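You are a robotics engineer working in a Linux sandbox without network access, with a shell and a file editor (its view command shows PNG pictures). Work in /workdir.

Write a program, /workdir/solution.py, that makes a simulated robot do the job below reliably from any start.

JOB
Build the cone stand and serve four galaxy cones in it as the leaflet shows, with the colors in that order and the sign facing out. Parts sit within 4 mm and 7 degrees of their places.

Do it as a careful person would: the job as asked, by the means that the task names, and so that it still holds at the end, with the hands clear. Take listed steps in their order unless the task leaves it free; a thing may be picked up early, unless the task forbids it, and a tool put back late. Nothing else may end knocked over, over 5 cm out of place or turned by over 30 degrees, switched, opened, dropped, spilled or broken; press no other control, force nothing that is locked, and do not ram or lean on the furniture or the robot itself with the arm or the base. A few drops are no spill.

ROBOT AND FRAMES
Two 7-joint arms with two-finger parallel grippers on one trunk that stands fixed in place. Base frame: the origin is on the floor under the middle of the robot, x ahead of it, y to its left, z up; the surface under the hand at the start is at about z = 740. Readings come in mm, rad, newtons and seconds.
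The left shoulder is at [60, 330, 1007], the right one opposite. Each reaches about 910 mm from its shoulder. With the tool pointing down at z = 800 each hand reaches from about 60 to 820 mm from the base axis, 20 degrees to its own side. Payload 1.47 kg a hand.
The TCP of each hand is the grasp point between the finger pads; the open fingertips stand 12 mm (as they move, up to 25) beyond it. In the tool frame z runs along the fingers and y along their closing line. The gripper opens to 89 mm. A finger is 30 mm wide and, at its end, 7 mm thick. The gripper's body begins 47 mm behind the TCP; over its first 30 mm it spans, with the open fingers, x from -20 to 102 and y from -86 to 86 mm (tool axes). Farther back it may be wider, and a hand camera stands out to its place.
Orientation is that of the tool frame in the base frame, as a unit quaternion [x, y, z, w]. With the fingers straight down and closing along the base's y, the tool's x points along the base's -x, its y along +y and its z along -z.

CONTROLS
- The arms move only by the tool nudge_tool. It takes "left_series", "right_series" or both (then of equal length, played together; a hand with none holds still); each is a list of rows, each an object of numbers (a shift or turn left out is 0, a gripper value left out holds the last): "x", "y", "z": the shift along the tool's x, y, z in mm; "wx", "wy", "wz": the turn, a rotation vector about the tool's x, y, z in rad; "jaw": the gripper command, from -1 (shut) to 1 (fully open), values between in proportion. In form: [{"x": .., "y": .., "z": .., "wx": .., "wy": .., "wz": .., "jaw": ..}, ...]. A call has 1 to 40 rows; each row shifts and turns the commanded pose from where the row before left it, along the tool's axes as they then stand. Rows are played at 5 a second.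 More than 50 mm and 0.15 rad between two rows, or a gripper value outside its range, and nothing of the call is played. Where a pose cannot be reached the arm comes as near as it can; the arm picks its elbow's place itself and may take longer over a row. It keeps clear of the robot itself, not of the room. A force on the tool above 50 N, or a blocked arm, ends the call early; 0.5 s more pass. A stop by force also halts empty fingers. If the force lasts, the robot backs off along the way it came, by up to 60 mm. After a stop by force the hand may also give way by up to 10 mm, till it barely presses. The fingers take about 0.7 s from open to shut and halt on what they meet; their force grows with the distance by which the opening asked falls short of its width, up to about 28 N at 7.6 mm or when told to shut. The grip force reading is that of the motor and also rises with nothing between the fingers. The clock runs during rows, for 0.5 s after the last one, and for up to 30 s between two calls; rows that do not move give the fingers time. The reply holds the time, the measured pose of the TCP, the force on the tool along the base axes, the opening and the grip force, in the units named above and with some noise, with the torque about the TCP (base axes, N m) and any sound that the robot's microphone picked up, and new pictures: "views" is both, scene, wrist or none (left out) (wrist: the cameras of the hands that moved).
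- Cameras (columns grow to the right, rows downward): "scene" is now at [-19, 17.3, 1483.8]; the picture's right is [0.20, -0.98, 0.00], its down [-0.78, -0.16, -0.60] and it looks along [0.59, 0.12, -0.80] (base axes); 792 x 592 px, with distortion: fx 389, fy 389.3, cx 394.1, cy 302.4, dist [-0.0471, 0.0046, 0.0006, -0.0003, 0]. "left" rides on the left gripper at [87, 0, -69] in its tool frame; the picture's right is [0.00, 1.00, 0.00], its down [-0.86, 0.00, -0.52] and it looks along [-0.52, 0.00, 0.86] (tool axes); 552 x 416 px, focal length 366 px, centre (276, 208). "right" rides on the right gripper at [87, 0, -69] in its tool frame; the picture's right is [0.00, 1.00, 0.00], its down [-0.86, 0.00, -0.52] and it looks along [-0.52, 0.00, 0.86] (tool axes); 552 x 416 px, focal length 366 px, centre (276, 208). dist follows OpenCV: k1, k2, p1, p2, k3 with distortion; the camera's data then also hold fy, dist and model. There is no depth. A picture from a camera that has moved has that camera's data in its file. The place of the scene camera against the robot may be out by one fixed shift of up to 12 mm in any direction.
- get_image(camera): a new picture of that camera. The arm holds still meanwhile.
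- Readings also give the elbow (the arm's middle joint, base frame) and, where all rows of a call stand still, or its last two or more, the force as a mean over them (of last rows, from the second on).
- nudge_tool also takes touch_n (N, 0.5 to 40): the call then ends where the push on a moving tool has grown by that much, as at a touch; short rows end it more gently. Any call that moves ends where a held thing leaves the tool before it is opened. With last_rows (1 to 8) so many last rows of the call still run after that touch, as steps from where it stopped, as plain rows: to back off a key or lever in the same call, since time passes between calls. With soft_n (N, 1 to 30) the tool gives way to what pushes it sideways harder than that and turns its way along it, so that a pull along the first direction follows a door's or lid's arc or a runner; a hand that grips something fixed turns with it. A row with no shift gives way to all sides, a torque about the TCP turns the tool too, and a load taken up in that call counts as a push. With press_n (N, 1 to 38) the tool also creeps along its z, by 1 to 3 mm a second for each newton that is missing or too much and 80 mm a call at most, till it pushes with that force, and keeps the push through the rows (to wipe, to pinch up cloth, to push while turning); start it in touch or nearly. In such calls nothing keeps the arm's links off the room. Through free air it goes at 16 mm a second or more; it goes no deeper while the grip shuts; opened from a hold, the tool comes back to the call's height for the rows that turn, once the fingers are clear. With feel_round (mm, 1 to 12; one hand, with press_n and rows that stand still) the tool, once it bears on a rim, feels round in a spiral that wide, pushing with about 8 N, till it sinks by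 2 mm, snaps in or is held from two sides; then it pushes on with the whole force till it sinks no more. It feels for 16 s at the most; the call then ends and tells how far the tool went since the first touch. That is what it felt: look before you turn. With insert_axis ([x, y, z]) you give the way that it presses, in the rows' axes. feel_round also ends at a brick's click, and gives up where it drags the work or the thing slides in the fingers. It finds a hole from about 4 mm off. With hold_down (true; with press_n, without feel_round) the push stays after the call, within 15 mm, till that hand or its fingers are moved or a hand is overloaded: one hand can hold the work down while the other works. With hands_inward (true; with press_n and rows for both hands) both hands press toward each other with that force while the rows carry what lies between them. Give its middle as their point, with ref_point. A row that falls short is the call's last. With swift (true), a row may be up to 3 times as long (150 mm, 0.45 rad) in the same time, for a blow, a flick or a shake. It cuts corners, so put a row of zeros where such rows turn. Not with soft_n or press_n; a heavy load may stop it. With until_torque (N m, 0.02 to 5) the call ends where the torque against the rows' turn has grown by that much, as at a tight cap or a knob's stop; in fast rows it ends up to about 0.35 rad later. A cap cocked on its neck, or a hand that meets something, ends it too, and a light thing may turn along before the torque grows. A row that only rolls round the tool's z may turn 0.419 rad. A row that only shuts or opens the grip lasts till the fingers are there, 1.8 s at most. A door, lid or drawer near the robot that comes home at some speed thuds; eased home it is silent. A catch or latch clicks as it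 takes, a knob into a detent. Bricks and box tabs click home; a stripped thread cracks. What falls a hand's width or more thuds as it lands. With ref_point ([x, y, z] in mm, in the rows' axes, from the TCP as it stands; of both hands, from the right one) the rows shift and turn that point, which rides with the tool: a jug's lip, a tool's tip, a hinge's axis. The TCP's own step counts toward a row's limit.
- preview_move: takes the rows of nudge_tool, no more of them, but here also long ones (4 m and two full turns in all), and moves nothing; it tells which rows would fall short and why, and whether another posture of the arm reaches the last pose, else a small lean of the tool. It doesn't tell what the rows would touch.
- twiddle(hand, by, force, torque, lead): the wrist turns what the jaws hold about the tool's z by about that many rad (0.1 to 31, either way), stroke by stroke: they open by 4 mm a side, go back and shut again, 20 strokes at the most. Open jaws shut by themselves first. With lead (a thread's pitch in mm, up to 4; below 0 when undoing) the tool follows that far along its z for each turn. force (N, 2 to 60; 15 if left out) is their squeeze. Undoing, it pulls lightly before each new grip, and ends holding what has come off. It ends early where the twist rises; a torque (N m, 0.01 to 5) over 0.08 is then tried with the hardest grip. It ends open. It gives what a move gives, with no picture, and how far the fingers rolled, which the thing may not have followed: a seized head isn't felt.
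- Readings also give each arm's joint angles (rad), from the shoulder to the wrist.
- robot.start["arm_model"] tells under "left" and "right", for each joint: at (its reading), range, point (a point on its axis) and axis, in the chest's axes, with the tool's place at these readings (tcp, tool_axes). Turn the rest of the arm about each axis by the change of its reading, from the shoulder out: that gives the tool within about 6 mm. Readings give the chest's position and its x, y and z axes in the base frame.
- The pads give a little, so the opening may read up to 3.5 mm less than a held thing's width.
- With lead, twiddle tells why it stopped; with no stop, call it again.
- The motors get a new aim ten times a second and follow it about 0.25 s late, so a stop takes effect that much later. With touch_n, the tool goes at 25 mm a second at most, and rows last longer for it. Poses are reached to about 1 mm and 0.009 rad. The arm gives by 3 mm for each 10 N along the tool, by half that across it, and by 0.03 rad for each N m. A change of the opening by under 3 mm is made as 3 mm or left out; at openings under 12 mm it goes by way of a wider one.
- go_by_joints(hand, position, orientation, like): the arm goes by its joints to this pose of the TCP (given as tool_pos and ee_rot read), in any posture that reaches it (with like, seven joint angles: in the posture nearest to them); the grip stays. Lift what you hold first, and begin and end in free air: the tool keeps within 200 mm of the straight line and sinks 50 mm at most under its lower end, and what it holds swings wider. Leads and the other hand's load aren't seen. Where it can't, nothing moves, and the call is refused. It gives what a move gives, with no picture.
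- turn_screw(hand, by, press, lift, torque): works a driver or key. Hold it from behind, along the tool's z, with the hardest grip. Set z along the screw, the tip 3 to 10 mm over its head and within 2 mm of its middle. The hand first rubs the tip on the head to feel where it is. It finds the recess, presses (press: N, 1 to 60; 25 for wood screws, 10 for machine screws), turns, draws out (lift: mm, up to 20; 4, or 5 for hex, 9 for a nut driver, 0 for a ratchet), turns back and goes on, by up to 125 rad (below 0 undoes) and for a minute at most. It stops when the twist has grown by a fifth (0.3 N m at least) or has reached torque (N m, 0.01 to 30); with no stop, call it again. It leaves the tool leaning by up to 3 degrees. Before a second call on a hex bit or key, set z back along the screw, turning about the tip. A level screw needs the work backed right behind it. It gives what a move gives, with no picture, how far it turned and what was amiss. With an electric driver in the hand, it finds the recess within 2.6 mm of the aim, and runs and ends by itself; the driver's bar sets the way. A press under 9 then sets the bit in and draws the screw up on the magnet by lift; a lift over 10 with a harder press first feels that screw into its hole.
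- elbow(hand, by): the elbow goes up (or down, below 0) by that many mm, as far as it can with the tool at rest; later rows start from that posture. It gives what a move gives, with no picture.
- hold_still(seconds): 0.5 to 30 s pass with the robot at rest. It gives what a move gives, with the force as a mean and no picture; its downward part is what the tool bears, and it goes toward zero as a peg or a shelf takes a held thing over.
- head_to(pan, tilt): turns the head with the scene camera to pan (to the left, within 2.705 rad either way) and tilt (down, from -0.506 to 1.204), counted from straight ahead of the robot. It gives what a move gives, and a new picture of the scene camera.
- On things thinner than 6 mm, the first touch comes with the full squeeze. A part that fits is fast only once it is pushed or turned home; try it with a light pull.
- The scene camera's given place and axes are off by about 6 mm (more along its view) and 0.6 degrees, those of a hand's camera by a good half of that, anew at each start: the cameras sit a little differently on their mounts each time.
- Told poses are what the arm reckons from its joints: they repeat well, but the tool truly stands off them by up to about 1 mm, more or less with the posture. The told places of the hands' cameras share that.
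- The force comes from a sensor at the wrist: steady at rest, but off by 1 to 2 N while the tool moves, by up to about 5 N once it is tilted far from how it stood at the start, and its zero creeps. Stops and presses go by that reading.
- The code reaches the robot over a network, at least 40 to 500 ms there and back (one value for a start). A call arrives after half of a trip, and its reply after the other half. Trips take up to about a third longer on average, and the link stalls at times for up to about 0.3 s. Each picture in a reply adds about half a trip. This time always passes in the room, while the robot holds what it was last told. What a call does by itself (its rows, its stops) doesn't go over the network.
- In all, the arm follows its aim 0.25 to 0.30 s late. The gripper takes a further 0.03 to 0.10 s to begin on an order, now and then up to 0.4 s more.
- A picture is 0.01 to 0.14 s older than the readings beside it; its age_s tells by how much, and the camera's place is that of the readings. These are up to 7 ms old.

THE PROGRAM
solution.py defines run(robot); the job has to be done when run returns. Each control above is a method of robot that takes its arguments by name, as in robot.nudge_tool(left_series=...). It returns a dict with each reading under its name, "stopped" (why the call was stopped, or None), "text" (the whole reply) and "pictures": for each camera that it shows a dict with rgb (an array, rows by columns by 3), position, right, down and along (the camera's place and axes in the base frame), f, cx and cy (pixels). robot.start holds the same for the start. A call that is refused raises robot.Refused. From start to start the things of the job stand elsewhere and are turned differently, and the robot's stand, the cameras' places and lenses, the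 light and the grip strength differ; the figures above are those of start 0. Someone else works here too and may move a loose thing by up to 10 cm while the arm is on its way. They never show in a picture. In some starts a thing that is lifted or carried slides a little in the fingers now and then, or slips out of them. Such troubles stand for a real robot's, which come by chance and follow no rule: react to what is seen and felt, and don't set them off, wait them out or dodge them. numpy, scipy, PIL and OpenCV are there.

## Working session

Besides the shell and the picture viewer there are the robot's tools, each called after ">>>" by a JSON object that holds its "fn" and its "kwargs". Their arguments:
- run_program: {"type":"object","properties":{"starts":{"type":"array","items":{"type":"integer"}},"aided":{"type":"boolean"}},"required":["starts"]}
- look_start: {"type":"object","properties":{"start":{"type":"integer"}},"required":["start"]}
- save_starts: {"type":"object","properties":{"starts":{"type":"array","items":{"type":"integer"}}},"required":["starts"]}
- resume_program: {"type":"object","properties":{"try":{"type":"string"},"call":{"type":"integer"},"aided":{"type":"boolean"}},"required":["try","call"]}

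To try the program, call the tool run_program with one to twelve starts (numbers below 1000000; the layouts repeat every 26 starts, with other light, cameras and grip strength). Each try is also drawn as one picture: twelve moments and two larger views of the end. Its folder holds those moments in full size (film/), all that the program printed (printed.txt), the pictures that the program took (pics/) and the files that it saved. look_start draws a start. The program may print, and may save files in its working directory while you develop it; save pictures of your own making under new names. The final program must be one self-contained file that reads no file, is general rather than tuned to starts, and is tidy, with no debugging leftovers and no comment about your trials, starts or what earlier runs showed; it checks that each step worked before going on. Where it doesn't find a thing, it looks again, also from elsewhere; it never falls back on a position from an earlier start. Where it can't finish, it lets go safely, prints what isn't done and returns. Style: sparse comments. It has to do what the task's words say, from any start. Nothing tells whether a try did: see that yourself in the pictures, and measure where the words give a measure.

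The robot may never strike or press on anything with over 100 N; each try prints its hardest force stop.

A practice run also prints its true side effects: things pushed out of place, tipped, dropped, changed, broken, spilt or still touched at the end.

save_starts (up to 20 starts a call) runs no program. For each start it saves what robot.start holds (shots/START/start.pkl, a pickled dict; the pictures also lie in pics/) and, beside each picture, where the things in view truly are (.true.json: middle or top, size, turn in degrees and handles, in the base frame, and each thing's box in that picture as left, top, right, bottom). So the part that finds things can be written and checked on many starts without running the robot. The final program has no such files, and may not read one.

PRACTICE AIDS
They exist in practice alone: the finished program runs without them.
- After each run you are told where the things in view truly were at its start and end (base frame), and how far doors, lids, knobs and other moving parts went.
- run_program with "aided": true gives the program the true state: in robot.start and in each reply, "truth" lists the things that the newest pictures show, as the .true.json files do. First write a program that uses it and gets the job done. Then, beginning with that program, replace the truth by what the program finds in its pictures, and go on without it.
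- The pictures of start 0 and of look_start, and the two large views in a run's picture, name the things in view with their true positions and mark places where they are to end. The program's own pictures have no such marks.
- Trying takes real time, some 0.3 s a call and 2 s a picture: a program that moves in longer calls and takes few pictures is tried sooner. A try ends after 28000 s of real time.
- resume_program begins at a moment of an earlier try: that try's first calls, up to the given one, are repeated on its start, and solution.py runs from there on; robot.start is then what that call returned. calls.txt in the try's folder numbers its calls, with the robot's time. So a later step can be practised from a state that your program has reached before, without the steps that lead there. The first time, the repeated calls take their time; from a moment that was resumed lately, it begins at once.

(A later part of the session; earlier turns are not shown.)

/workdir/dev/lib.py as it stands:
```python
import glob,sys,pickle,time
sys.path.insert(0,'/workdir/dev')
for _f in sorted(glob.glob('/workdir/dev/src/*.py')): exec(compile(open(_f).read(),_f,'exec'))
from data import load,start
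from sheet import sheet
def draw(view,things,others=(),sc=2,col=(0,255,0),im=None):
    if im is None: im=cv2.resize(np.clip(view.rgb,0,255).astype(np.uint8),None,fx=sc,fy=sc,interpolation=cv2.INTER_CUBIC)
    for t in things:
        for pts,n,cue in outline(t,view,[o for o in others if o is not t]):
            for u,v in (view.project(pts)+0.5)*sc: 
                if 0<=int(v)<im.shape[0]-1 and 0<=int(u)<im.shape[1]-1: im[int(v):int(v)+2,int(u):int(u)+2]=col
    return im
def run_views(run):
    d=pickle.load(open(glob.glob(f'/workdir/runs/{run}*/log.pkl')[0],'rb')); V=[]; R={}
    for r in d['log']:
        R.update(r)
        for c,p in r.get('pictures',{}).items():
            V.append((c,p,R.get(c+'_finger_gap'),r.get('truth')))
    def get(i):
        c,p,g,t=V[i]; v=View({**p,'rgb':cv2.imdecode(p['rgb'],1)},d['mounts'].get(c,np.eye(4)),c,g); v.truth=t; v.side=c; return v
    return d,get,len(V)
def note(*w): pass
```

>>> {"fn": "run_program", "kwargs": {"starts": [389,344,348,352,355], "aided": true}}

```text
start 389: the program ran to its end; ended at 1902 s after 1034 calls; force stops 0; side effects: none; picture: runs/052_start389/film.png
truly, at the start (base frame, mm): cone stand base middle [621.0, 285.0, 749.0], turned 173.0 degrees; galaxy sign middle [847.0, -65.0, 772.0], turned -90.0 degrees; stand pillar middle [456.0, 132.0, 782.0], turned -48.0 degrees; stand pillar middle [705.0, 170.0, 782.0], turned 168.0 degrees; holed rail middle [630.0, 456.0, 764.0], turned -4.0 degrees; waffle cone middle [499.0, 656.0, 754.0], turned 88.0 degrees; blue ice cream ball middle [584.0, 151.0, 762.0], turned 169.0 degrees; wafer roll middle [666.0, -98.0, 783.0], turned -90.0 degrees; waffle cone middle [429.0, 573.0, 761.0], turned -94.0 degrees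; pink ice cream ball middle [518.0, 62.0, 762.0], turned -101.0 degrees; wafer roll middle [702.0, -98.0, 783.0], turned -90.0 degrees; waffle cone middle [808.0, 607.0, 754.0], turned -152.0 degrees; black ice cream ball middle [742.0, 103.0, 762.0], turned 128.0 degrees; wafer roll middle [738.0, -98.0, 783.0], turned -90.0 degrees; waffle cone middle [717.0, 626.0, 754.0], turned -132.0 degrees; purple ice cream ball middle [737.0, -161.0, 762.0], turned -174.0 degrees
truly, at the end (base frame, mm): cone stand base middle [621.0, 285.0, 749.0], turned 173.0 degrees; galaxy sign middle [626.0, 327.0, 774.0], turned 173.0 degrees; stand pillar middle [766.0, 254.0, 791.0], turned 36.0 degrees; stand pillar middle [472.0, 289.0, 791.0], turned 171.0 degrees; holed rail middle [619.0, 271.0, 828.0], turned -6.0 degrees; waffle cone middle [653.0, 267.0, 806.0], turned 129.0 degrees; blue ice cream ball middle [724.0, 257.0, 877.0], turned -135.0 degrees; wafer roll middle [725.0, 255.0, 912.0], turned -152.0 degrees; waffle cone middle [721.0, 259.0, 806.0], turned 39.0 degrees; pink ice cream ball middle [657.0, 265.0, 877.0], turned -18.0 degrees; wafer roll middle [657.0, 264.0, 912.0], turned -101.0 degrees; waffle cone middle [585.0, 276.0, 805.0], turned 67.0 degrees; black ice cream ball middle [584.0, 277.0, 877.0], turned 136.0 degrees; wafer roll middle [585.0, 277.0, 912.0], turned -112.0 degrees; waffle cone middle [518.0, 283.0, 805.0], turned 49.0 degrees; purple ice cream ball middle [516.0, 282.0, 877.0], turned 149.0 degrees
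the rail is no longer in the left hand
the cone is no longer in the left hand
there is no clear way for the left hand
the wafer didn't stay where it was put
the wafer is no longer in the right hand
The stand is built and the four cones are served.

start 344: the program ran to its end; ended at 1744 s after 877 calls; force stops 0; side effects: none; picture: runs/052_start344/film.png
truly, at the start (base frame, mm): cone stand base middle [511.0, 140.0, 749.0], turned -40.0 degrees; galaxy sign middle [866.0, -238.0, 772.0], turned -94.0 degrees; stand pillar middle [494.0, -145.0, 782.0], turned -151.0 degrees; stand pillar middle [692.0, -58.0, 782.0], turned -83.0 degrees; holed rail middle [701.0, 371.0, 764.0], turned 0.0 degrees; waffle cone middle [384.0, 441.0, 754.0], turned 23.0 degrees; blue ice cream ball middle [405.0, -247.0, 762.0], turned 23.0 degrees; wafer roll middle [683.0, -257.0, 783.0], turned -94.0 degrees; waffle cone middle [734.0, 252.0, 754.0], turned 20.0 degrees; pink ice cream ball middle [503.0, -73.0, 762.0], turned 178.0 degrees; wafer roll middle [719.0, -260.0, 783.0], turned -94.0 degrees; waffle cone middle [704.0, 516.0, 764.0], turned 164.0 degrees; black ice cream ball middle [588.0, -83.0, 762.0], turned -89.0 degrees; wafer roll middle [755.0, -263.0, 783.0], turned -94.0 degrees; waffle cone middle [897.0, 490.0, 757.0], turned 64.0 degrees; purple ice cream ball middle [611.0, -199.0, 771.0], turned 139.0 degrees
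truly, at the end (base frame, mm): cone stand base middle [511.0, 140.0, 749.0], turned -40.0 degrees; galaxy sign middle [484.0, 108.0, 774.0], turned -40.0 degrees; stand pillar middle [406.0, 246.0, 791.0], turned -121.0 degrees; stand pillar middle [633.0, 56.0, 791.0], turned -73.0 degrees; holed rail middle [520.0, 151.0, 828.0], turned -40.0 degrees; waffle cone middle [442.0, 218.0, 806.0], turned 159.0 degrees; blue ice cream ball middle [441.0, 220.0, 877.0], turned -12.0 degrees; wafer roll middle [441.0, 221.0, 912.0], turned -31.0 degrees; waffle cone middle [546.0, 128.0, 805.0], turned 123.0 degrees; pink ice cream ball middle [495.0, 176.0, 877.0], turned -107.0 degrees; wafer roll middle [712.0, -259.0, 783.0], turned -95.0 degrees; waffle cone middle [494.0, 174.0, 806.0], turned -175.0 degrees; black ice cream ball middle [547.0, 127.0, 877.0], turned -54.0 degrees; wafer roll middle [748.0, -261.0, 783.0], turned -95.0 degrees; waffle cone middle [598.0, 85.0, 806.0], turned 125.0 degrees; purple ice cream ball middle [599.0, 83.0, 877.0], turned 118.0 degrees
the wafer didn't stay where it was put
The job is not finished: a wafer could not be found.
Not in place: wafer 1, wafer 2, wafer 3, wafer 4

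start 348: the program ran to its end; ended at 1209 s after 742 calls; force stops 0; side effects: none; picture: runs/052_start348/film.png
truly, at the start (base frame, mm): cone stand base middle [433.0, 38.0, 749.0], turned -174.0 degrees; galaxy sign middle [797.0, -215.0, 772.0], turned -90.0 degrees; stand pillar middle [653.0, -21.0, 782.0], turned 155.0 degrees; stand pillar middle [537.0, -134.0, 791.0], turned 12.0 degrees; holed rail middle [651.0, 371.0, 764.0], turned 0.0 degrees; waffle cone middle [385.0, 248.0, 754.0], turned 92.0 degrees; blue ice cream ball middle [666.0, -160.0, 771.0], turned -90.0 degrees; wafer roll middle [616.0, -248.0, 783.0], turned -90.0 degrees; waffle cone middle [650.0, 530.0, 754.0], turned 96.0 degrees; pink ice cream ball middle [634.0, -312.0, 762.0], turned 20.0 degrees; wafer roll middle [652.0, -248.0, 783.0], turned -90.0 degrees; waffle cone middle [345.0, 427.0, 754.0], turned 75.0 degrees; black ice cream ball middle [888.0, -230.0, 762.0], turned 84.0 degrees; wafer roll middle [688.0, -248.0, 783.0], turned -90.0 degrees; waffle cone middle [560.0, 215.0, 754.0], turned -20.0 degrees; purple ice cream ball middle [665.0, 185.0, 762.0], turned -98.0 degrees
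truly, at the end (base frame, mm): cone stand base middle [433.0, 38.0, 749.0], turned -174.0 degrees; galaxy sign middle [430.0, 80.0, 774.0], turned -174.0 degrees; stand pillar middle [288.0, 10.0, 791.0], turned -179.0 degrees; holed rail middle [435.0, 24.0, 828.0], turned 6.0 degrees; waffle cone middle [469.0, 28.0, 806.0], turned 138.0 degrees; blue ice cream ball middle [536.0, 33.0, 877.0], turned -89.0 degrees; wafer roll middle [535.0, 32.0, 912.0], turned -65.0 degrees; waffle cone middle [333.0, 13.0, 805.0], turned 36.0 degrees; pink ice cream ball middle [473.0, 28.0, 877.0], turned 112.0 degrees; wafer roll middle [473.0, 29.0, 912.0], turned -59.0 degrees; black ice cream ball middle [401.0, 19.0, 877.0], turned -178.0 degrees; wafer roll middle [402.0, 18.0, 912.0], turned -49.0 degrees; waffle cone middle [401.0, 20.0, 805.0], turned 19.0 degrees; purple ice cream ball middle [331.0, 12.0, 877.0], turned 152.0 degrees; wafer roll middle [331.0, 12.0, 912.0], turned -39.0 degrees
the black ball is no longer where it was
The stand is built and the four cones are served.

start 352: the program ran to its end; ended at 1212 s after 790 calls; force stops 0; side effects: none; picture: runs/052_start352/film.png
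truly, at the start (base frame, mm): cone stand base middle [631.0, 100.0, 749.0], turned -88.0 degrees; galaxy sign middle [797.0, -215.0, 772.0], turned -90.0 degrees; stand pillar middle [662.0, -294.0, 782.0], turned 5.0 degrees; stand pillar middle [889.0, -160.0, 782.0], turned 77.0 degrees; holed rail middle [651.0, 371.0, 764.0], turned 0.0 degrees; waffle cone middle [784.0, 539.0, 761.0], turned -155.0 degrees; blue ice cream ball middle [611.0, -182.0, 771.0], turned 51.0 degrees; wafer roll middle [616.0, -248.0, 783.0], turned -90.0 degrees; waffle cone middle [643.0, 556.0, 754.0], turned 68.0 degrees; pink ice cream ball middle [506.0, 172.0, 762.0], turned 28.0 degrees; wafer roll middle [652.0, -248.0, 783.0], turned -90.0 degrees; waffle cone middle [419.0, 401.0, 754.0], turned -163.0 degrees; black ice cream ball middle [476.0, 78.0, 762.0], turned -28.0 degrees; wafer roll middle [688.0, -248.0, 783.0], turned -90.0 degrees; waffle cone middle [762.0, 470.0, 803.0], turned -90.0 degrees; purple ice cream ball middle [430.0, -92.0, 762.0], turned 117.0 degrees
truly, at the end (base frame, mm): cone stand base middle [631.0, 100.0, 749.0], turned -88.0 degrees; galaxy sign middle [589.0, 99.0, 774.0], turned -88.0 degrees; stand pillar middle [639.0, 249.0, 791.0], turned -13.0 degrees; stand pillar middle [652.0, -47.0, 791.0], turned 49.0 degrees; holed rail middle [645.0, 101.0, 828.0], turned -88.0 degrees; waffle cone middle [647.0, 66.0, 805.0], turned 121.0 degrees; blue ice cream ball middle [641.0, 200.0, 877.0], turned 20.0 degrees; wafer roll middle [641.0, 201.0, 912.0], turned -122.0 degrees; waffle cone middle [650.0, -1.0, 805.0], turned 127.0 degrees; pink ice cream ball middle [642.0, 133.0, 877.0], turned -24.0 degrees; wafer roll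 middle [643.0, 133.0, 912.0], turned -37.0 degrees; waffle cone middle [641.0, 202.0, 805.0], turned 73.0 degrees; black ice cream ball middle [649.0, 66.0, 877.0], turned -17.0 degrees; wafer roll middle [650.0, 65.0, 912.0], turned -47.0 degrees; waffle cone middle [644.0, 135.0, 805.0], turned -148.0 degrees; purple ice cream ball middle [651.0, -3.0, 877.0], turned 117.0 degrees
the purple ball is no longer where it was
The stand is built and the four cones are served.

start 355: the program ran to its end; ended at 1436 s after 926 calls; force stops 0; side effects: none; picture: runs/052_start355/film.png
truly, at the start (base frame, mm): cone stand base middle [591.0, 206.0, 749.0], turned -86.0 degrees; galaxy sign middle [835.0, -116.0, 772.0], turned -87.0 degrees; stand pillar middle [464.0, 154.0, 782.0], turned -39.0 degrees; stand pillar middle [488.0, -23.0, 751.0], turned -108.0 degrees; holed rail middle [651.0, 471.0, 764.0], turned 0.0 degrees; waffle cone middle [605.0, 634.0, 754.0], turned 91.0 degrees; blue ice cream ball middle [613.0, -22.0, 767.0], turned 107.0 degrees; wafer roll middle [656.0, -158.0, 783.0], turned -87.0 degrees; waffle cone middle [345.0, 349.0, 754.0], turned 17.0 degrees; pink ice cream ball middle [427.0, -208.0, 762.0], turned -59.0 degrees; wafer roll middle [692.0, -156.0, 783.0], turned -87.0 degrees; waffle cone middle [875.0, 642.0, 754.0], turned 36.0 degrees; black ice cream ball middle [461.0, -69.0, 762.0], turned 147.0 degrees; wafer roll middle [728.0, -155.0, 783.0], turned -87.0 degrees; purple ice cream ball middle [461.0, 64.0, 762.0], turned -149.0 degrees; wafer roll middle [764.0, -153.0, 783.0], turned -87.0 degrees
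truly, at the end (base frame, mm): cone stand base middle [591.0, 206.0, 749.0], turned -86.0 degrees; galaxy sign middle [550.0, 203.0, 774.0], turned -86.0 degrees; stand pillar middle [595.0, 354.0, 791.0], turned -14.0 degrees; stand pillar middle [615.0, 59.0, 791.0], turned 134.0 degrees; holed rail middle [605.0, 206.0, 828.0], turned -86.0 degrees; waffle cone middle [603.0, 240.0, 805.0], turned 158.0 degrees; blue ice cream ball middle [599.0, 307.0, 877.0], turned -139.0 degrees; wafer roll middle [600.0, 307.0, 912.0], turned -91.0 degrees; waffle cone middle [598.0, 308.0, 805.0], turned 2.0 degrees; pink ice cream ball middle [605.0, 239.0, 877.0], turned 130.0 degrees; wafer roll middle [605.0, 238.0, 912.0], turned -117.0 degrees; waffle cone middle [612.0, 105.0, 805.0], turned 127.0 degrees; black ice cream ball middle [609.0, 175.0, 877.0], turned -54.0 degrees; wafer roll middle [610.0, 175.0, 912.0], turned -58.0 degrees; waffle cone middle [608.0, 173.0, 805.0], turned 128.0 degrees; purple ice cream ball middle [614.0, 106.0, 877.0], turned 60.0 degrees
the cone has to be taken another way
the purple ball is no longer where it was
The stand is built and the four cones are served.
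```

```bash
cd /workdir/dev; export OMP_NUM_THREADS=1 OPENBLAS_NUM_THREADS=1; grep -h "gauge\|insert [sp]" ../runs/052*/notes.txt | awk '{print $4,$5,($4=="gauge"?$6:$8)}' | tr '\n' ';'; echo; grep cpu ../runs/05[012]*/notes.txt | tr '\n' ' '; echo; n=$(grep -n "plan wafer" ../runs/052_start344/notes.txt | head -1 | cut -d: -f1); tail -n +$n ../runs/052_start344/notes.txt | cut -c1-160 | head -70
```

```text
gauge sign 1.47;insert sign 9.50;insert sign -0.20;gauge pillar 0.09;insert pillar -0.20;gauge pillar -1.64;insert pillar -0.00;gauge sign -1.62;insert sign 0.20;gauge pillar -1.15;insert pillar 9.00;insert pillar 9.00;insert pillar -0.00;gauge pillar -1.04;insert pillar 0.20;gauge sign -0.37;insert sign 8.30;insert sign 9.00;insert sign 7.70;gauge sign -0.50;insert sign 10.30;insert sign 10.10;insert sign 10.50;insert sign 10.40;insert sign 10.20;insert sign 8.50;insert sign 10.50;insert sign -0.00;gauge pillar -0.51;insert pillar -0.10;gauge pillar 0.79;insert pillar 0.00;gauge sign -1.09;insert sign -0.30;gauge pillar 0.28;insert pillar 0.10;gauge pillar -2.12;insert pillar 9.00;insert pillar 8.70;insert pillar 0.10;gauge sign -2.39;insert sign 9.70;insert sign 9.80;insert sign -0.30;gauge pillar -9.76;insert pillar 8.70;insert pillar 8.80;insert pillar 8.60;gauge pillar -0.00;insert pillar 8.70;insert pillar 8.70;insert pillar 8.70;insert pillar 8.90;insert pillar -0.30;gauge pillar -0.56;insert pillar 0.30;
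../runs/050_start327/notes.txt:cpu 97 ../runs/050_start330/notes.txt:cpu 81 ../runs/050_start335/notes.txt:cpu 102 ../runs/050_start341/notes.txt:cpu 93 ../runs/050_start389/notes.txt:cpu 231 ../runs/051_start313/notes.txt:cpu 126 ../runs/051_start318/notes.txt:cpu 130 ../runs/051_start321/notes.txt:cpu 103 ../runs/051_start332/notes.txt:cpu 182 ../runs/051_start341/notes.txt:cpu 135 ../runs/052_start344/notes.txt:cpu 338 ../runs/052_start348/notes.txt:cpu 88 ../runs/052_start352/notes.txt:cpu 111 ../runs/052_start355/notes.txt:cpu 129 ../runs/052_start389/notes.txt:cpu 234 
[642 p124 1163s] plan wafer@[684, -257, 782] 0 True 1.04 right 10.97
[650 p125 1180s] renew wafer [684.7, -257.8, 781.1] d[0.9, -0.8, -0.5] 1.4deg 0.43 err[8.7, -1.8, -1.9] tilt1.7/0
[655 p126 1187s] tumble wafer [670.0, -254.6, 781.5] d[-14.1, 3.1, 0.7] 8.5deg 0.93 err[-6.0, 1.4, -1.5] tilt10.4/0
[655 p126 1187s] renew wafer [670.0, -254.6, 781.5] d[-14.7, 3.3, 0.4] 8.9deg 0.90 err[-6.0, 1.4, -1.5] tilt10.4/0
[660 p126 1198s] gripped wafer@[670, -255, 781]^[0.17, -0.04, 0.98] 8.40 8.47 10.50 10.97
[666 p128 1206s] still wafer [676.1, -256.9, 863.1] d[0,0,0] 0.0deg 1.0 err[-4.9, 0.1, -2.9] tilt9.9/2
[669 p129 1213s] still wafer [440.9, 217.6, 960.0] d[0,0,0] 0.0deg 1.0 err[-1.1, -4.4, -4.0] tilt0.4/8
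[669 p129 1213s] stand base [511.6, 140.3, 749.3] d[0.8, 0.1, 0.0] 0.0deg 0.90 393 err[0.6, 0.3, 0.3] tilt0.1/0
[669 p129 1213s] renew blue ball [440.0, 216.7, 877.3] d[-0.1, -0.1, -0.5] 8.1deg 0.83 err[0.0, -0.3, 0.3] tilt10.5/0
[674 p129 1222s] insert wafer [0.0, 0.0] 21.39 [1.5, -0.7, 2.3]
[677 p129 1227s] insert wafer [0.8, 1.3] 21.69 [1.1, -0.6, 2.6]
[680 p129 1233s] insert wafer [-0.8, -1.3] 21.09 [1.2, -0.2, 2.2]
[685 p130 1239s] still wafer [438.3, 214.5, 962.1] d[0,0,0] 0.0deg 1.0 err[-1.7, -4.5, -3.9] tilt0.3/9
[685 p130 1239s] stand base [511.6, 140.7, 749.3] d[0.0, 0.4, 0.0] 0.0deg 0.87 418 err[0.6, 0.7, 0.3] tilt0.1/0
[685 p130 1239s] renew blue ball [440.5, 217.6, 877.0] d[0.5, 0.5, -0.3] 9.3deg 0.73 err[1.5, 0.6, -0.0] tilt1.3/1
[690 p130 1248s] insert wafer [0.0, 0.0] 21.69 [1.2, -0.4, 2.0]
[693 p130 1253s] insert wafer [0.8, 1.3] 21.89 [1.2, -0.6, 2.2]
[696 p130 1258s] insert wafer [-0.8, -1.3] 21.69 [1.1, -0.4, 2.0]
[699 p130 1264s] insert wafer [1.5, 2.6] 20.89 [1.5, -0.3, 2.4]
[702 p130 1270s] insert wafer [-1.5, -2.6] 21.99 [1.1, -0.5, 2.2]
[705 p130 1275s] insert wafer [-0.8, 1.3] 22.09 [1.4, -0.5, 1.9]
[708 p130 1281s] insert wafer [0.8, -1.3] 21.99 [1.6, -0.6, 2.4]
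[711 p130 1286s] insert wafer [-1.5, 0.0] 21.89 [1.4, -0.5, 1.7]
[714 p130 1292s] insert wafer [1.5, -0.0] 22.19 [1.5, -0.4, 0.6]
[719 p131 1298s] still wafer [442.1, 218.1, 960.8] d[0,0,0] 0.0deg 1.0 err[-1.9, -4.9, -3.2] tilt0.1/9
[719 p131 1298s] stand base [511.5, 140.6, 749.3] d[-0.2, -0.1, -0.0] 0.0deg 0.86 389 err[0.5, 0.6, 0.3] tilt0.1/0
[719 p131 1298s] renew blue ball [439.8, 217.3, 876.8] d[-0.5, -0.1, -0.1] 7.5deg 0.79 err[0.8, 0.3, -0.2] tilt8.7/1
[724 p131 1306s] insert wafer [0.0, 0.0] 21.39 [1.5, -0.5, 2.0]
[727 p131 1312s] insert wafer [-0.0, 2.6] 21.59 [1.2, -0.4, 2.3]
[730 p131 1320s] insert wafer [0.0, -2.6] 7.69 [1.1, -0.7, 1.7]
[737 p133 1329s] tumble wafer [443.6, 199.3, 944.1] d[5.7, -16.0, 32.4] 34.7deg 0.54 err?
[737 p133 1329s] renew wafer [437.8, 215.3, 911.6] d[-1.3, 2.3, -7.8] 0.9deg 0.29 err[-3.2, -5.7, -0.4] tilt1.0/2
[737 p133 1329s] trouble the wafer didn't stay where it was put
[737 p133 1329s] step 
[749 p136 1362s] check base [509.6, 140.5, 749.3] d[-1.8, -0.1, -0.0] 0.0deg 0.91 err[-1.4, 0.5, 0.3] tilt0.1/0
[749 p136 1362s] check blue ball [440.9, 220.1, 877.5] d[2.6, 2.5, 0.7] 10.4deg 0.78 err[-0.1, 0.1, 0.5] tilt1.7/2
[749 p136 1362s] check black ball [546.6, 127.0, 877.6] d[-0.4, -1.5, 0.3] 3.2deg 0.84 err[-0.4, -0.0, 0.6] tilt2.8/1
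[749 p136 1362s] tumble wafer [440.7, 221.5, 912.0] d[-0.0, -0.0, -0.0] 0.1deg 0.91 err[-0.3, 0.5, -0.0] tilt0.9/2
[749 p136 1362s] tumble wafer [574.9, 149.0, 936.1] d[30.3, 20.5, 26.6] 27.7deg 0.47 err?
[749 p136 1362s] tumble wafer [527.5, 191.7, 906.0] d[34.1, 13.5, -3.0] 32.9deg 0.43 err?
[749 p136 1362s] seek wafer@[441, 222, 925] 0.50 2.48 0.77
[756 p138 1396s] tumble wafer [440.4, 221.2, 911.6] d[0.0, -0.0, -0.0] 0.1deg 0.89 err[-0.6, 0.2, -0.4] tilt1.6/2
[756 p138 1396s] tumble wafer [544.3, 147.3, 887.9] d[-1.1, 18.3, -20.8] 38.9deg 0.45 err?
[756 p138 1396s] tumble wafer [497.1, 188.9, 909.7] d[2.1, 10.6, -0.2] 41.0deg 0.39 err?
[798 p151 1484s] check topping board [716.5, -210.5, 740.0] d[-6.0, 1.5, 0.0] 0.0deg 0.99
[798 p151 1484s] check wafer [785.5, -265.3, 782.4] d[-6.0, 0.1, 0.9] 2.1deg 0.97 err?
[798 p151 1484s] check wafer [713.3, -259.1, 782.3] d[-6.5, 0.7, 0.8] 1.2deg 0.96 err[1.3, -0.1, -0.7] tilt0.7/0
[798 p151 1484s] check wafer [749.1, -262.3, 782.4] d[-6.4, 0.4, 1.1] 1.8deg 0.93 err[1.1, -1.3, -0.6] tilt1.4/0
[798 p151 1484s] check purple ball [598.7, 82.8, 877.6] d[1.5, -1.9, 0.1] 1.9deg 0.88 err[-0.3, -0.2, 0.6] tilt2.4/2
[798 p151 1484s] tumble wafer [440.4, 221.1, 911.6] d[-0.0, -0.0, -0.0] 0.1deg 0.91 err[-0.6, 0.1, -0.4] tilt1.9/2
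[798 p151 1484s] tumble wafer [587.5, 89.5, 901.4] d[-9.8, 9.0, -8.9] 20.4deg 0.60 err?
[798 p151 1484s] tumble wafer [568.7, 142.9, 888.0] d[20.9, 13.6, -19.7] 28.0deg 0.56 err?
[798 p151 1484s] seek wafer@[678, -256, 782] 0.00 2.90 0.27
[820 p155 1557s] tumble wafer [440.4, 221.1, 911.6] d[0.0, -0.0, -0.0] 0.1deg 0.92 err[-0.6, 0.1, -0.4] tilt1.8/2
[820 p155 1557s] tumble wafer [585.9, 90.4, 903.9] d[-11.6, 10.8, -6.9] 24.5deg 0.66 err?
[820 p155 1557s] tumble wafer [567.9, 129.1, 893.7] d[20.2, -0.1, -14.0] 44.3deg 0.45 err?
[820 p155 1557s] seek wafer@[440, 213, 923]^[-0.01, -0.04, 1.0] 0.50 6.92 0.55
[867 p168 1662s] tumble wafer [440.4, 221.1, 911.6] d[0.0, -0.0, -0.0] 0.0deg 0.92 err[-0.6, 0.1, -0.4] tilt1.9/2
[867 p168 1662s] tumble wafer [554.6, 133.0, 912.1] d[6.6, 4.0, 1.4] 30.9deg 0.32 err?
[867 p168 1662s] tumble wafer [495.1, 170.7, 907.7] d[0.8, -6.1, -1.5] 31.3deg 0.39 err?
[867 p168 1662s] seek wafer@[440, 212, 923] 0.50 8.62 0.50
[875 p170 1708s] tumble wafer [440.4, 221.1, 911.6] d[-0.0, -0.0, -0.0] 0.0deg 0.91 err[-0.6, 0.1, -0.4] tilt1.9/2
[875 p170 1708s] tumble wafer [547.1, 131.1, 909.2] d[-0.8, 1.8, -1.7] 47.0deg 0.37 err?
[875 p170 1708s] tumble wafer [504.9, 206.5, 881.8] d[10.1, 28.8, -28.3] 42.7deg 0.44 err?
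[875 p170 1708s] seek wafer@[439, 212, 923] 0.50 10.38 0.51
cpu 338
```

```bash
cd /workdir/dev; ls src; grep -n "0.15" src/g_table.py; grep -n "def account" -A75 src/g_table.py
```

```text
a_geometry.py
b_models.py
c_vision.py
d_search.py
e_arm.py
f_grips.py
g_table.py
h_job.py
239:            clash = [other for other in self.all(kind, *SOLID) if np.mean(other.gap(inside) < -1) > 0.15]
245:    def account(self, views, caution):
246-        """Brings what is known into line with the views."""
247-        self.maybe = []
248-        for thing in self.but(*self.covered()):
249-            found, score = self.refit(thing, close_to(thing, views))
250-            note("check", thing, found, score)
251-            if score is not None and score < LIKELY:
252-                self.forget(thing)
253-            elif score_of((found, score)) > SURE:
254-                self.correct(thing, found.T)
255-        for kind in self.missing():
256-            self.seek(kind, views, caution)
257-        balls = self.all("ball")
258-        seen = [tints_on(ball, ball.model.core, views, self.but(ball)) for ball in balls]
259-        tints = [np.median(own, 0) if len(own) > 40 * bool(ball.colour) else [*COLOURS.get(ball.colour, (0, 0)), 0]
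260-                 for ball, own in zip(balls, seen)]
261-        for ball, name in zip(balls, name_colours(tints)[0] if balls else ()):
262-            ball.colour = name
263-
264-    def take_stock(self, views):
265-        """Accounts for every thing. What the views don't show is looked for from near by, and all over the table."""
266-        def closer():
267-            unsure = [thing for thing in self.forgotten[-2:] + self.maybe if thing.kind in self.missing()]
268-            return [view for thing in apart(unsure)[:3] for view in self.look_at(thing, 240, 2)]
269-
270-        fresh = views
271-        for caution, more in [(1, closer), (1, self.sweep), (1, closer), (0.6, lambda: self.sweep(SWEEP_SHIFTS[1])),
272-                              (0.6, closer), (0.2, list)]:
273-            if fresh or (views and caution < 1):
274-                self.account(views, caution)
275-            if not self.missing():
276-                self.forgotten = []
277-                return
278-            fresh = more()
279-            views = views + fresh
280-        raise Stuck(f"a {self.missing()[0]} could not be found")
```

```bash
cd /workdir/dev; cat final.py; cat job0.py; wc -l src/*.py
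```

```text
"""builds the clean solution.py: src without note() calls"""
import ast,glob,sys,re
src=''.join(open(f).read().rstrip('\n')+'\n' if i==0 else '\n\n'+open(f).read().strip('\n')+'\n' for i,f in enumerate(sorted(glob.glob('/workdir/dev/src/*.py'))))
drop=set()
for n in ast.walk(ast.parse(src)):
    if isinstance(n,ast.Expr) and isinstance(n.value,ast.Call) and getattr(n.value.func,'id','')=='note': drop|=set(range(n.lineno,n.end_lineno+1))
    if isinstance(n,ast.FunctionDef) and n.name=='note': drop|=set(range(n.lineno,n.end_lineno+3))
out=''.join(l for i,l in enumerate(src.splitlines(True),1) if i not in drop)
ast.parse(out); assert 'note' not in out
open(sys.argv[1] if len(sys.argv)>1 else '/workdir/solution.py','w').write(out)
print(len(out.splitlines()),'lines; longest',max(map(len,out.splitlines())))
from lib import *
import types
exec(open('/workdir/dev/h.py').read().split('def _f(x)')[0])
def job_at(run,call):
    d=pickle.load(open(glob.glob(f'/workdir/runs/{run}*/log.pkl')[0],'rb'))
    s=dict(start(0)); R={}
    for r in d['log']:
        if r['n']<=call: R.update(r)
    s.update({k:v for k,v in R.items() if k!='pictures'})
    J=Job(types.SimpleNamespace(start=s,Refused=KeyError)); load_state(J,d['ck'][call]); return J,d
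   145 src/a_geometry.py
   181 src/b_models.py
   250 src/c_vision.py
   223 src/d_search.py
   275 src/e_arm.py
   274 src/f_grips.py
   280 src/g_table.py
   456 src/h_job.py
  2084 total
```

```bash
cd /workdir/dev; sed -n 1,244p src/g_table.py
```

```text
# ---------------------------------------------------------------- the table

def pointing(x, y, z, azimuth=0, tilt=0):
    """The tool pointing down, or tilted outward, with its camera toward the azimuth."""
    return shift(x, y, z) @ turn("z", azimuth) @ turn("y", -tilt) @ turn("x", 180)


def apart(things):
    """The things without those that are at the place of an earlier one."""
    return [thing for i, thing in enumerate(things) if all(distance(thing.T, other.T) > 30 for other in things[:i])]


def looking_down(x, y, azimuth):
    return shift(x, y, TABLE + 430) @ turn("z", azimuth - 90) @ turn("x", 180) @ inverse(CAMERA)


PARKED = {"left": pointing(260, 640, 1100, 60), "right": pointing(260, -640, 1100, -60)}
SWEEP = {"left": [(380, 540, 15), (580, 660, 15), (800, 620, 10), (800, 430, 0), (620, 400, 0), (640, 170, 0),
                  (380, 250, 0)],
         "right": [(400, -330, 0), (600, -340, 0), (810, -300, 0), (780, -130, 10), (610, -50, 15), (380, -40, 15)]}
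SWEEP_SHIFTS = ((0, 0, 0), (-70, -60, 30))
COUNTS = {"leaflet": 1, "base": 1, "rail": 1, "cone board": 1, "topping board": 1, "sign": 1, "wafer": 4, "ball": 4,
          "cone": 4, "pillar": 2}
# Where the parts go on the base, in the leaflet's order.
SEATS = {"sign": [shift(0, SLOT_Y, 25)], "pillar": [shift(x, ROW_Y, 42) for x in PILLAR_X],
         "rail": [shift(0, ROW_Y, 79)],
         **{kind: [shift(x, ROW_Y, z) for x in CONE_X] for kind, z in [("cone", 56.5), ("ball", 127.5), ("wafer", 162.5)]}}
PLACES = [(kind, slot) for kind in SEATS for slot in range(len(SEATS[kind]))]
# How far a seated part may seem to be off: sideways, in height and in lean. One that isn't home stands much higher.
LEEWAY = {"sign": (5, 3, 7), "rail": (5, 3, 1.1), "wafer": (11, 12, 14)}
STANDS_ON = {"rail": "pillar", "ball": "cone"}
HOLDERS = {"sign": ("topping board", [shift(146, -15, 32) @ turn("z", -90)]),
           "wafer": ("topping board", [shift(x, -48, 43.5) for x in WAFER_X]),
           "pillar": ("topping board", [shift(x, -48, 51) for x in BLOCK_X]),
           "cone": ("cone board", [shift(x, 50, 63) for x in RACK_X])}
LOOK_ALIKES = {"ball": ["sign"], "cone": ["ball", "cone board", "rail"], "topping board": ["ball"], "rail": ["base"],
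               "wafer": ["sign", "cone"], "sign": ["ball", "topping board"], "pillar": ["base", *SEATS]}
SURE, LIKELY = 0.5, 0.35


class Table:
    """What is known of the things on the table, and the looking that keeps it true."""

    def __init__(self, robot):
        readings = dict(robot.start)
        self.robot, self.arms = robot, [Arm(robot, side, readings) for side in HANDS]
        self.things, self.maybe, self.forgotten = [], [], []
        self.top, self.order, self.begun = None, [None] * 4, False

    def all(self, *kinds):
        return [thing for thing in self.things if thing.kind in kinds]

    def the(self, kind):
        return self.all(kind)[0]

    def but(self, *things):
        return [thing for thing in self.things if thing not in things]

    def forget(self, thing):
        self.things.remove(thing)
        self.forgotten.append(thing)

    def missing(self):
        return [kind for kind, count in COUNTS.items() if len(self.all(kind)) < count]

    def seat(self, kind, slot):
        """Where a part belongs. A wafer's seat is in its ball, wherever that leans."""
        seat = self.the("base").T @ SEATS[kind][slot]
        ball = self.sitter("ball", slot) if kind == "wafer" else None
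        return moved(seat, (ball.p + 22 * ball.axis - seat[:3, 3]) * [1, 1, 0]) if ball else seat

    def seats(self, kind):
        return [self.seat(*place) for place in PLACES if place[0] == kind and self.all("base")]

    def sitter(self, kind, slot, leeway=None):
        """The part that sits on a seat, if one does."""
        seat = self.seat(kind, slot)
        for part in self.all(kind):
            off, lean = part.p - seat[:3, 3], angle(part.axis, seat[:3, 2])
            lean = min(lean, 180 - lean) if kind in TWO_ENDED else lean
            if kind == "sign":
                lean = max(lean, angle(part.T[:3, 0], seat[:3, 0]))
            near = np.less([np.hypot(*off[:2]), abs(off[2]), lean], leeway or LEEWAY.get(kind, (8, 5.5, 12)))
            if near.all() and part.colour in (None, self.order[slot]):
                return part
        return None

    def seated(self):
        """The parts that are in place."""
        return {self.sitter(*place) for place in PLACES if self.all("base")} - {None}

    def open_seats(self):
        return [place for place in PLACES if not (self.all("base") and self.sitter(*place))]

    def covered(self):
        """The seated parts that bear another one, which hides them."""
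        seated = self.seated()
        return [part for part in seated if any(
            STANDS_ON.get(other.kind) == part.kind and (other.kind == "rail" or distance(other.T, part.T) < 85)
            for other in seated)]

    def refit(self, thing, views, hiding=()):
        """A known thing as the views show it, and its score. Near a seat, the fit starts from there as well."""
        starts = [(thing.at(thing.alike(seat)), 1.5, 0.1) for seat in self.seats(thing.kind) if distance(seat, thing.T) < 30]
        others = [*self.but(thing), *hiding]
        fits = [(rate(guess, views, others, spread_of(guess, slack), reaches=(14, 9, 6, 4, 3, 2)), favour)
                for guess, slack, favour in [(thing, 3.0, 0), *starts]]
        return max(fits, key=lambda pair: score_of(pair[0]) + pair[1])[0]

    def correct(self, thing, T):
        """Sets a thing's pose. The base takes along what sits on it."""
        for part in self.seated() if thing.kind == "base" else ():
            part.T = T @ inverse(thing.T) @ part.T
        thing.T = T

    def use(self, arm):
        """Unwinds the arms, and takes the other hand out of the way."""
        for other in self.arms:
            if other.wound:
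                other.unwind(pointing(440, other.shoulder[1], 1100, tilt=20), self.things)
            if other is not arm and distance(other.T, PARKED[other.side]) > 20:
                other.travel(PARKED[other.side], self.things)
        return arm

    def look_from(self, arm, poses):
        self.use(arm).open_to(OPEN)
        views = []
        for T in poses:
            with contextlib.suppress(NoWay):
                arm.travel(T, self.things)
                views.append(arm.look())
        return views

    def nearest(self, thing):
        return min(self.arms, key=lambda arm: np.linalg.norm(arm.shoulder - thing.p))

    def look_at(self, target, reach, count):
        """Views of a thing or a place with the hand that is nearer to it."""
        arm = self.nearest(target)
        return self.look_from(arm, viewpoints(arm, target, self.things, reach, count))

    def sweep(self, aside=(0, 0, 0)):
        return [view for arm in self.arms
                for view in self.look_from(arm, [looking_down(*spot) for spot in np.add(SWEEP[arm.side], aside)])]

    def survey(self):
        """Looks the whole table over, and measures each hand camera's place against the base."""
        for arm in self.arms:
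            arm.swing(PARKED[arm.side])
        scene = View(self.robot.get_image(camera="scene")["pictures"]["scene"], np.eye(4))
        views = []
        for aside in SWEEP_SHIFTS:
            views += self.sweep(aside)
            self.top = table_top(views)
            self.things = search("leaflet", [scene] + views, [], 1, self.top[self.top[:, 0] > 600])
            bases = search("base", views, self.things, 1, self.top)
            if self.things and bases:
                break
        else:
            raise Stuck("the leaflet or the base could not be found")
        guesses = bases[0], bases[0].at(bases[0].T @ FLIP)
        base = max((rate(guess, views, self.things, spread_of(guess)) for guess in guesses), key=score_of)[0]
        self.things.append(base)
        for arm in self.arms[::-1]:
            views += self.look_from(arm, viewpoints(arm, base, self.things, 340, 4, (10, 25, 40)))
            own = [view for view in views if view.side == arm.side]
            arm.mount, base.T = calibrate(base, own)
            for view in own:
                view.remount(arm.mount)
        self.take_stock(views)
        self.order, self.begun = self.read_leaflet(views), True

    def read_leaflet(self, views):
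        """The order of the colours in the leaflet's view from above, from left to right as seen from the sign."""
        leaflet = self.the("leaflet")
        for tolerance in (0.8, 1.2):
            readings = []
            for dx, dy in grid(range(-12, 13, 3), range(-9, 10, 3)):
                dots = [tints_on(leaflet, carry(PAGE, ring(6, 1, 8, x + dx, 52 + dy)), views, []) for x in LEAFLET_DOTS]
                if all(len(dot) for dot in dots):
                    readings.append(name_colours([np.median(dot, 0) for dot in dots]))
            order, miss = min(readings, key=lambda reading: reading[1], default=(None, np.inf))
            note("leaflet", order, miss)
            if miss < tolerance:
                return order
            views = self.look_at(Thing("ball", leaflet.T @ PAGE @ shift(np.mean(LEAFLET_DOTS), 52, 25)), 280, 3)
        raise Stuck("the colours in the leaflet could not be read")

    def homes(self, kind):
        """The places made for a kind of thing: those in its holder, and its seats."""
        holder, places = HOLDERS.get(kind, (None, []))
        return [board.T @ place for board in self.all(holder) for place in places] + self.seats(kind)

    def at_home(self, thing):
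        return any(distance(T, thing.T) < 8 for T in self.homes(thing.kind))

    def guesses(self, kind, views):
        """Where a thing of this kind may be: where it was, in a place made for it, or wherever the colours suggest."""
        poses = [thing.T for thing in self.forgotten if thing.kind == kind] + self.homes(kind)
        if kind == "cone board":
            under = [frame(UP, rail.T[:3, 0], [*rail.p[:2], TABLE]) for rail in self.all("rail")]
            return [Thing(kind, T) for T in poses + [T @ way @ shift(y=52) for T in under for way in (np.eye(4), FLIP)]]
        lacking = COUNTS[kind] - len(self.all(kind))
        ways = {"base": [np.eye(4), FLIP], "rail": [shift(x) for x in (0, -68, 68)],
                "topping board": [way @ shift(x) for way in (np.eye(4), shift(-20, 40) @ FLIP @ shift(20, -40))
                                  for x in range(-32, 33, 16)]}.get(kind, [np.eye(4)])
        count = 1 if MODELS[kind].radius > 100 else 4 + 5 * lacking
        spots = self.top if kind in FIXTURES else ledges(self.top, self.all("rail", *FIXTURES[1:]))
        found = [thing for masked in [LOOK_ALIKES.get(kind, []), []][:1 + self.begun]
                 for thing in search(kind, views, self.all("leaflet", kind, *masked), count, spots)]
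        if kind == "sign":
            found = [max(flips(thing), key=lambda sign: np.sum((sign.T * poses[0])[:3, :3])) for thing in found]
        return [Thing(kind, T) for T in poses] + [thing.at(thing.T @ way) for thing in found for way in ways]

    def riders(self, thing):
        """What is fixed to a thing, and helps to tell its pose."""
        if thing.kind == "topping board":
            return [Thing(kind, thing.T @ place) for kind in ("sign", "wafer") for place in HOLDERS[kind][1]
                    if all(distance(part.T, thing.T @ place) < 10 for part in self.all(kind)[:1])]
        return []

    def oddness(self, thing, views):
        """How much less a find is to be trusted for the way it lies."""
        if not self.begun or thing.kind in FIXTURES or self.at_home(thing):
            return 0.0
        plain = thing.kind != "wafer" or striping(thing.T[None], views, [view.free for view in views])[0] > 0.2
        return 0.25 if plain and rests(thing, self.things) else 0.5

    def seek(self, kind, views, caution):
        """Adds the things of a kind that the views show and that aren't known yet."""
        rated = [rate(guess, close_to(guess, views) or views, self.things, spread_of(guess), self.riders(guess))
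                 for guess in self.guesses(kind, views)]
        if self.begun and kind in SEATS:
            likeliest = apart([thing for thing, _ in sorted(filter(score_of, rated), key=score_of, reverse=True)])[:3]
            rated += [tumble(thing, close_to(thing, views), self.things) for thing in likeliest]
        rated = [(thing, score, self.oddness(thing, views)) for thing, score in rated if score and score > SURE / 2]
        for thing, score, odd in sorted(rated, key=lambda find: find[2] - find[1]):
            inside = carry(thing.T, thing.model.core)
            clash = [other for other in self.all(kind, *SOLID) if np.mean(other.gap(inside) < -1) > 0.15]
            if len(self.all(kind)) < COUNTS[kind] and (kind in FLAT or not clash):
                shown = len(tints_on(thing, thing.model.core, close_to(thing, views), self.things)) / len(inside)
                note("seek", thing, odd, shown, score)
                (self.things if score > SURE + caution * odd and shown > 1.2 else self.maybe).append(thing)
```

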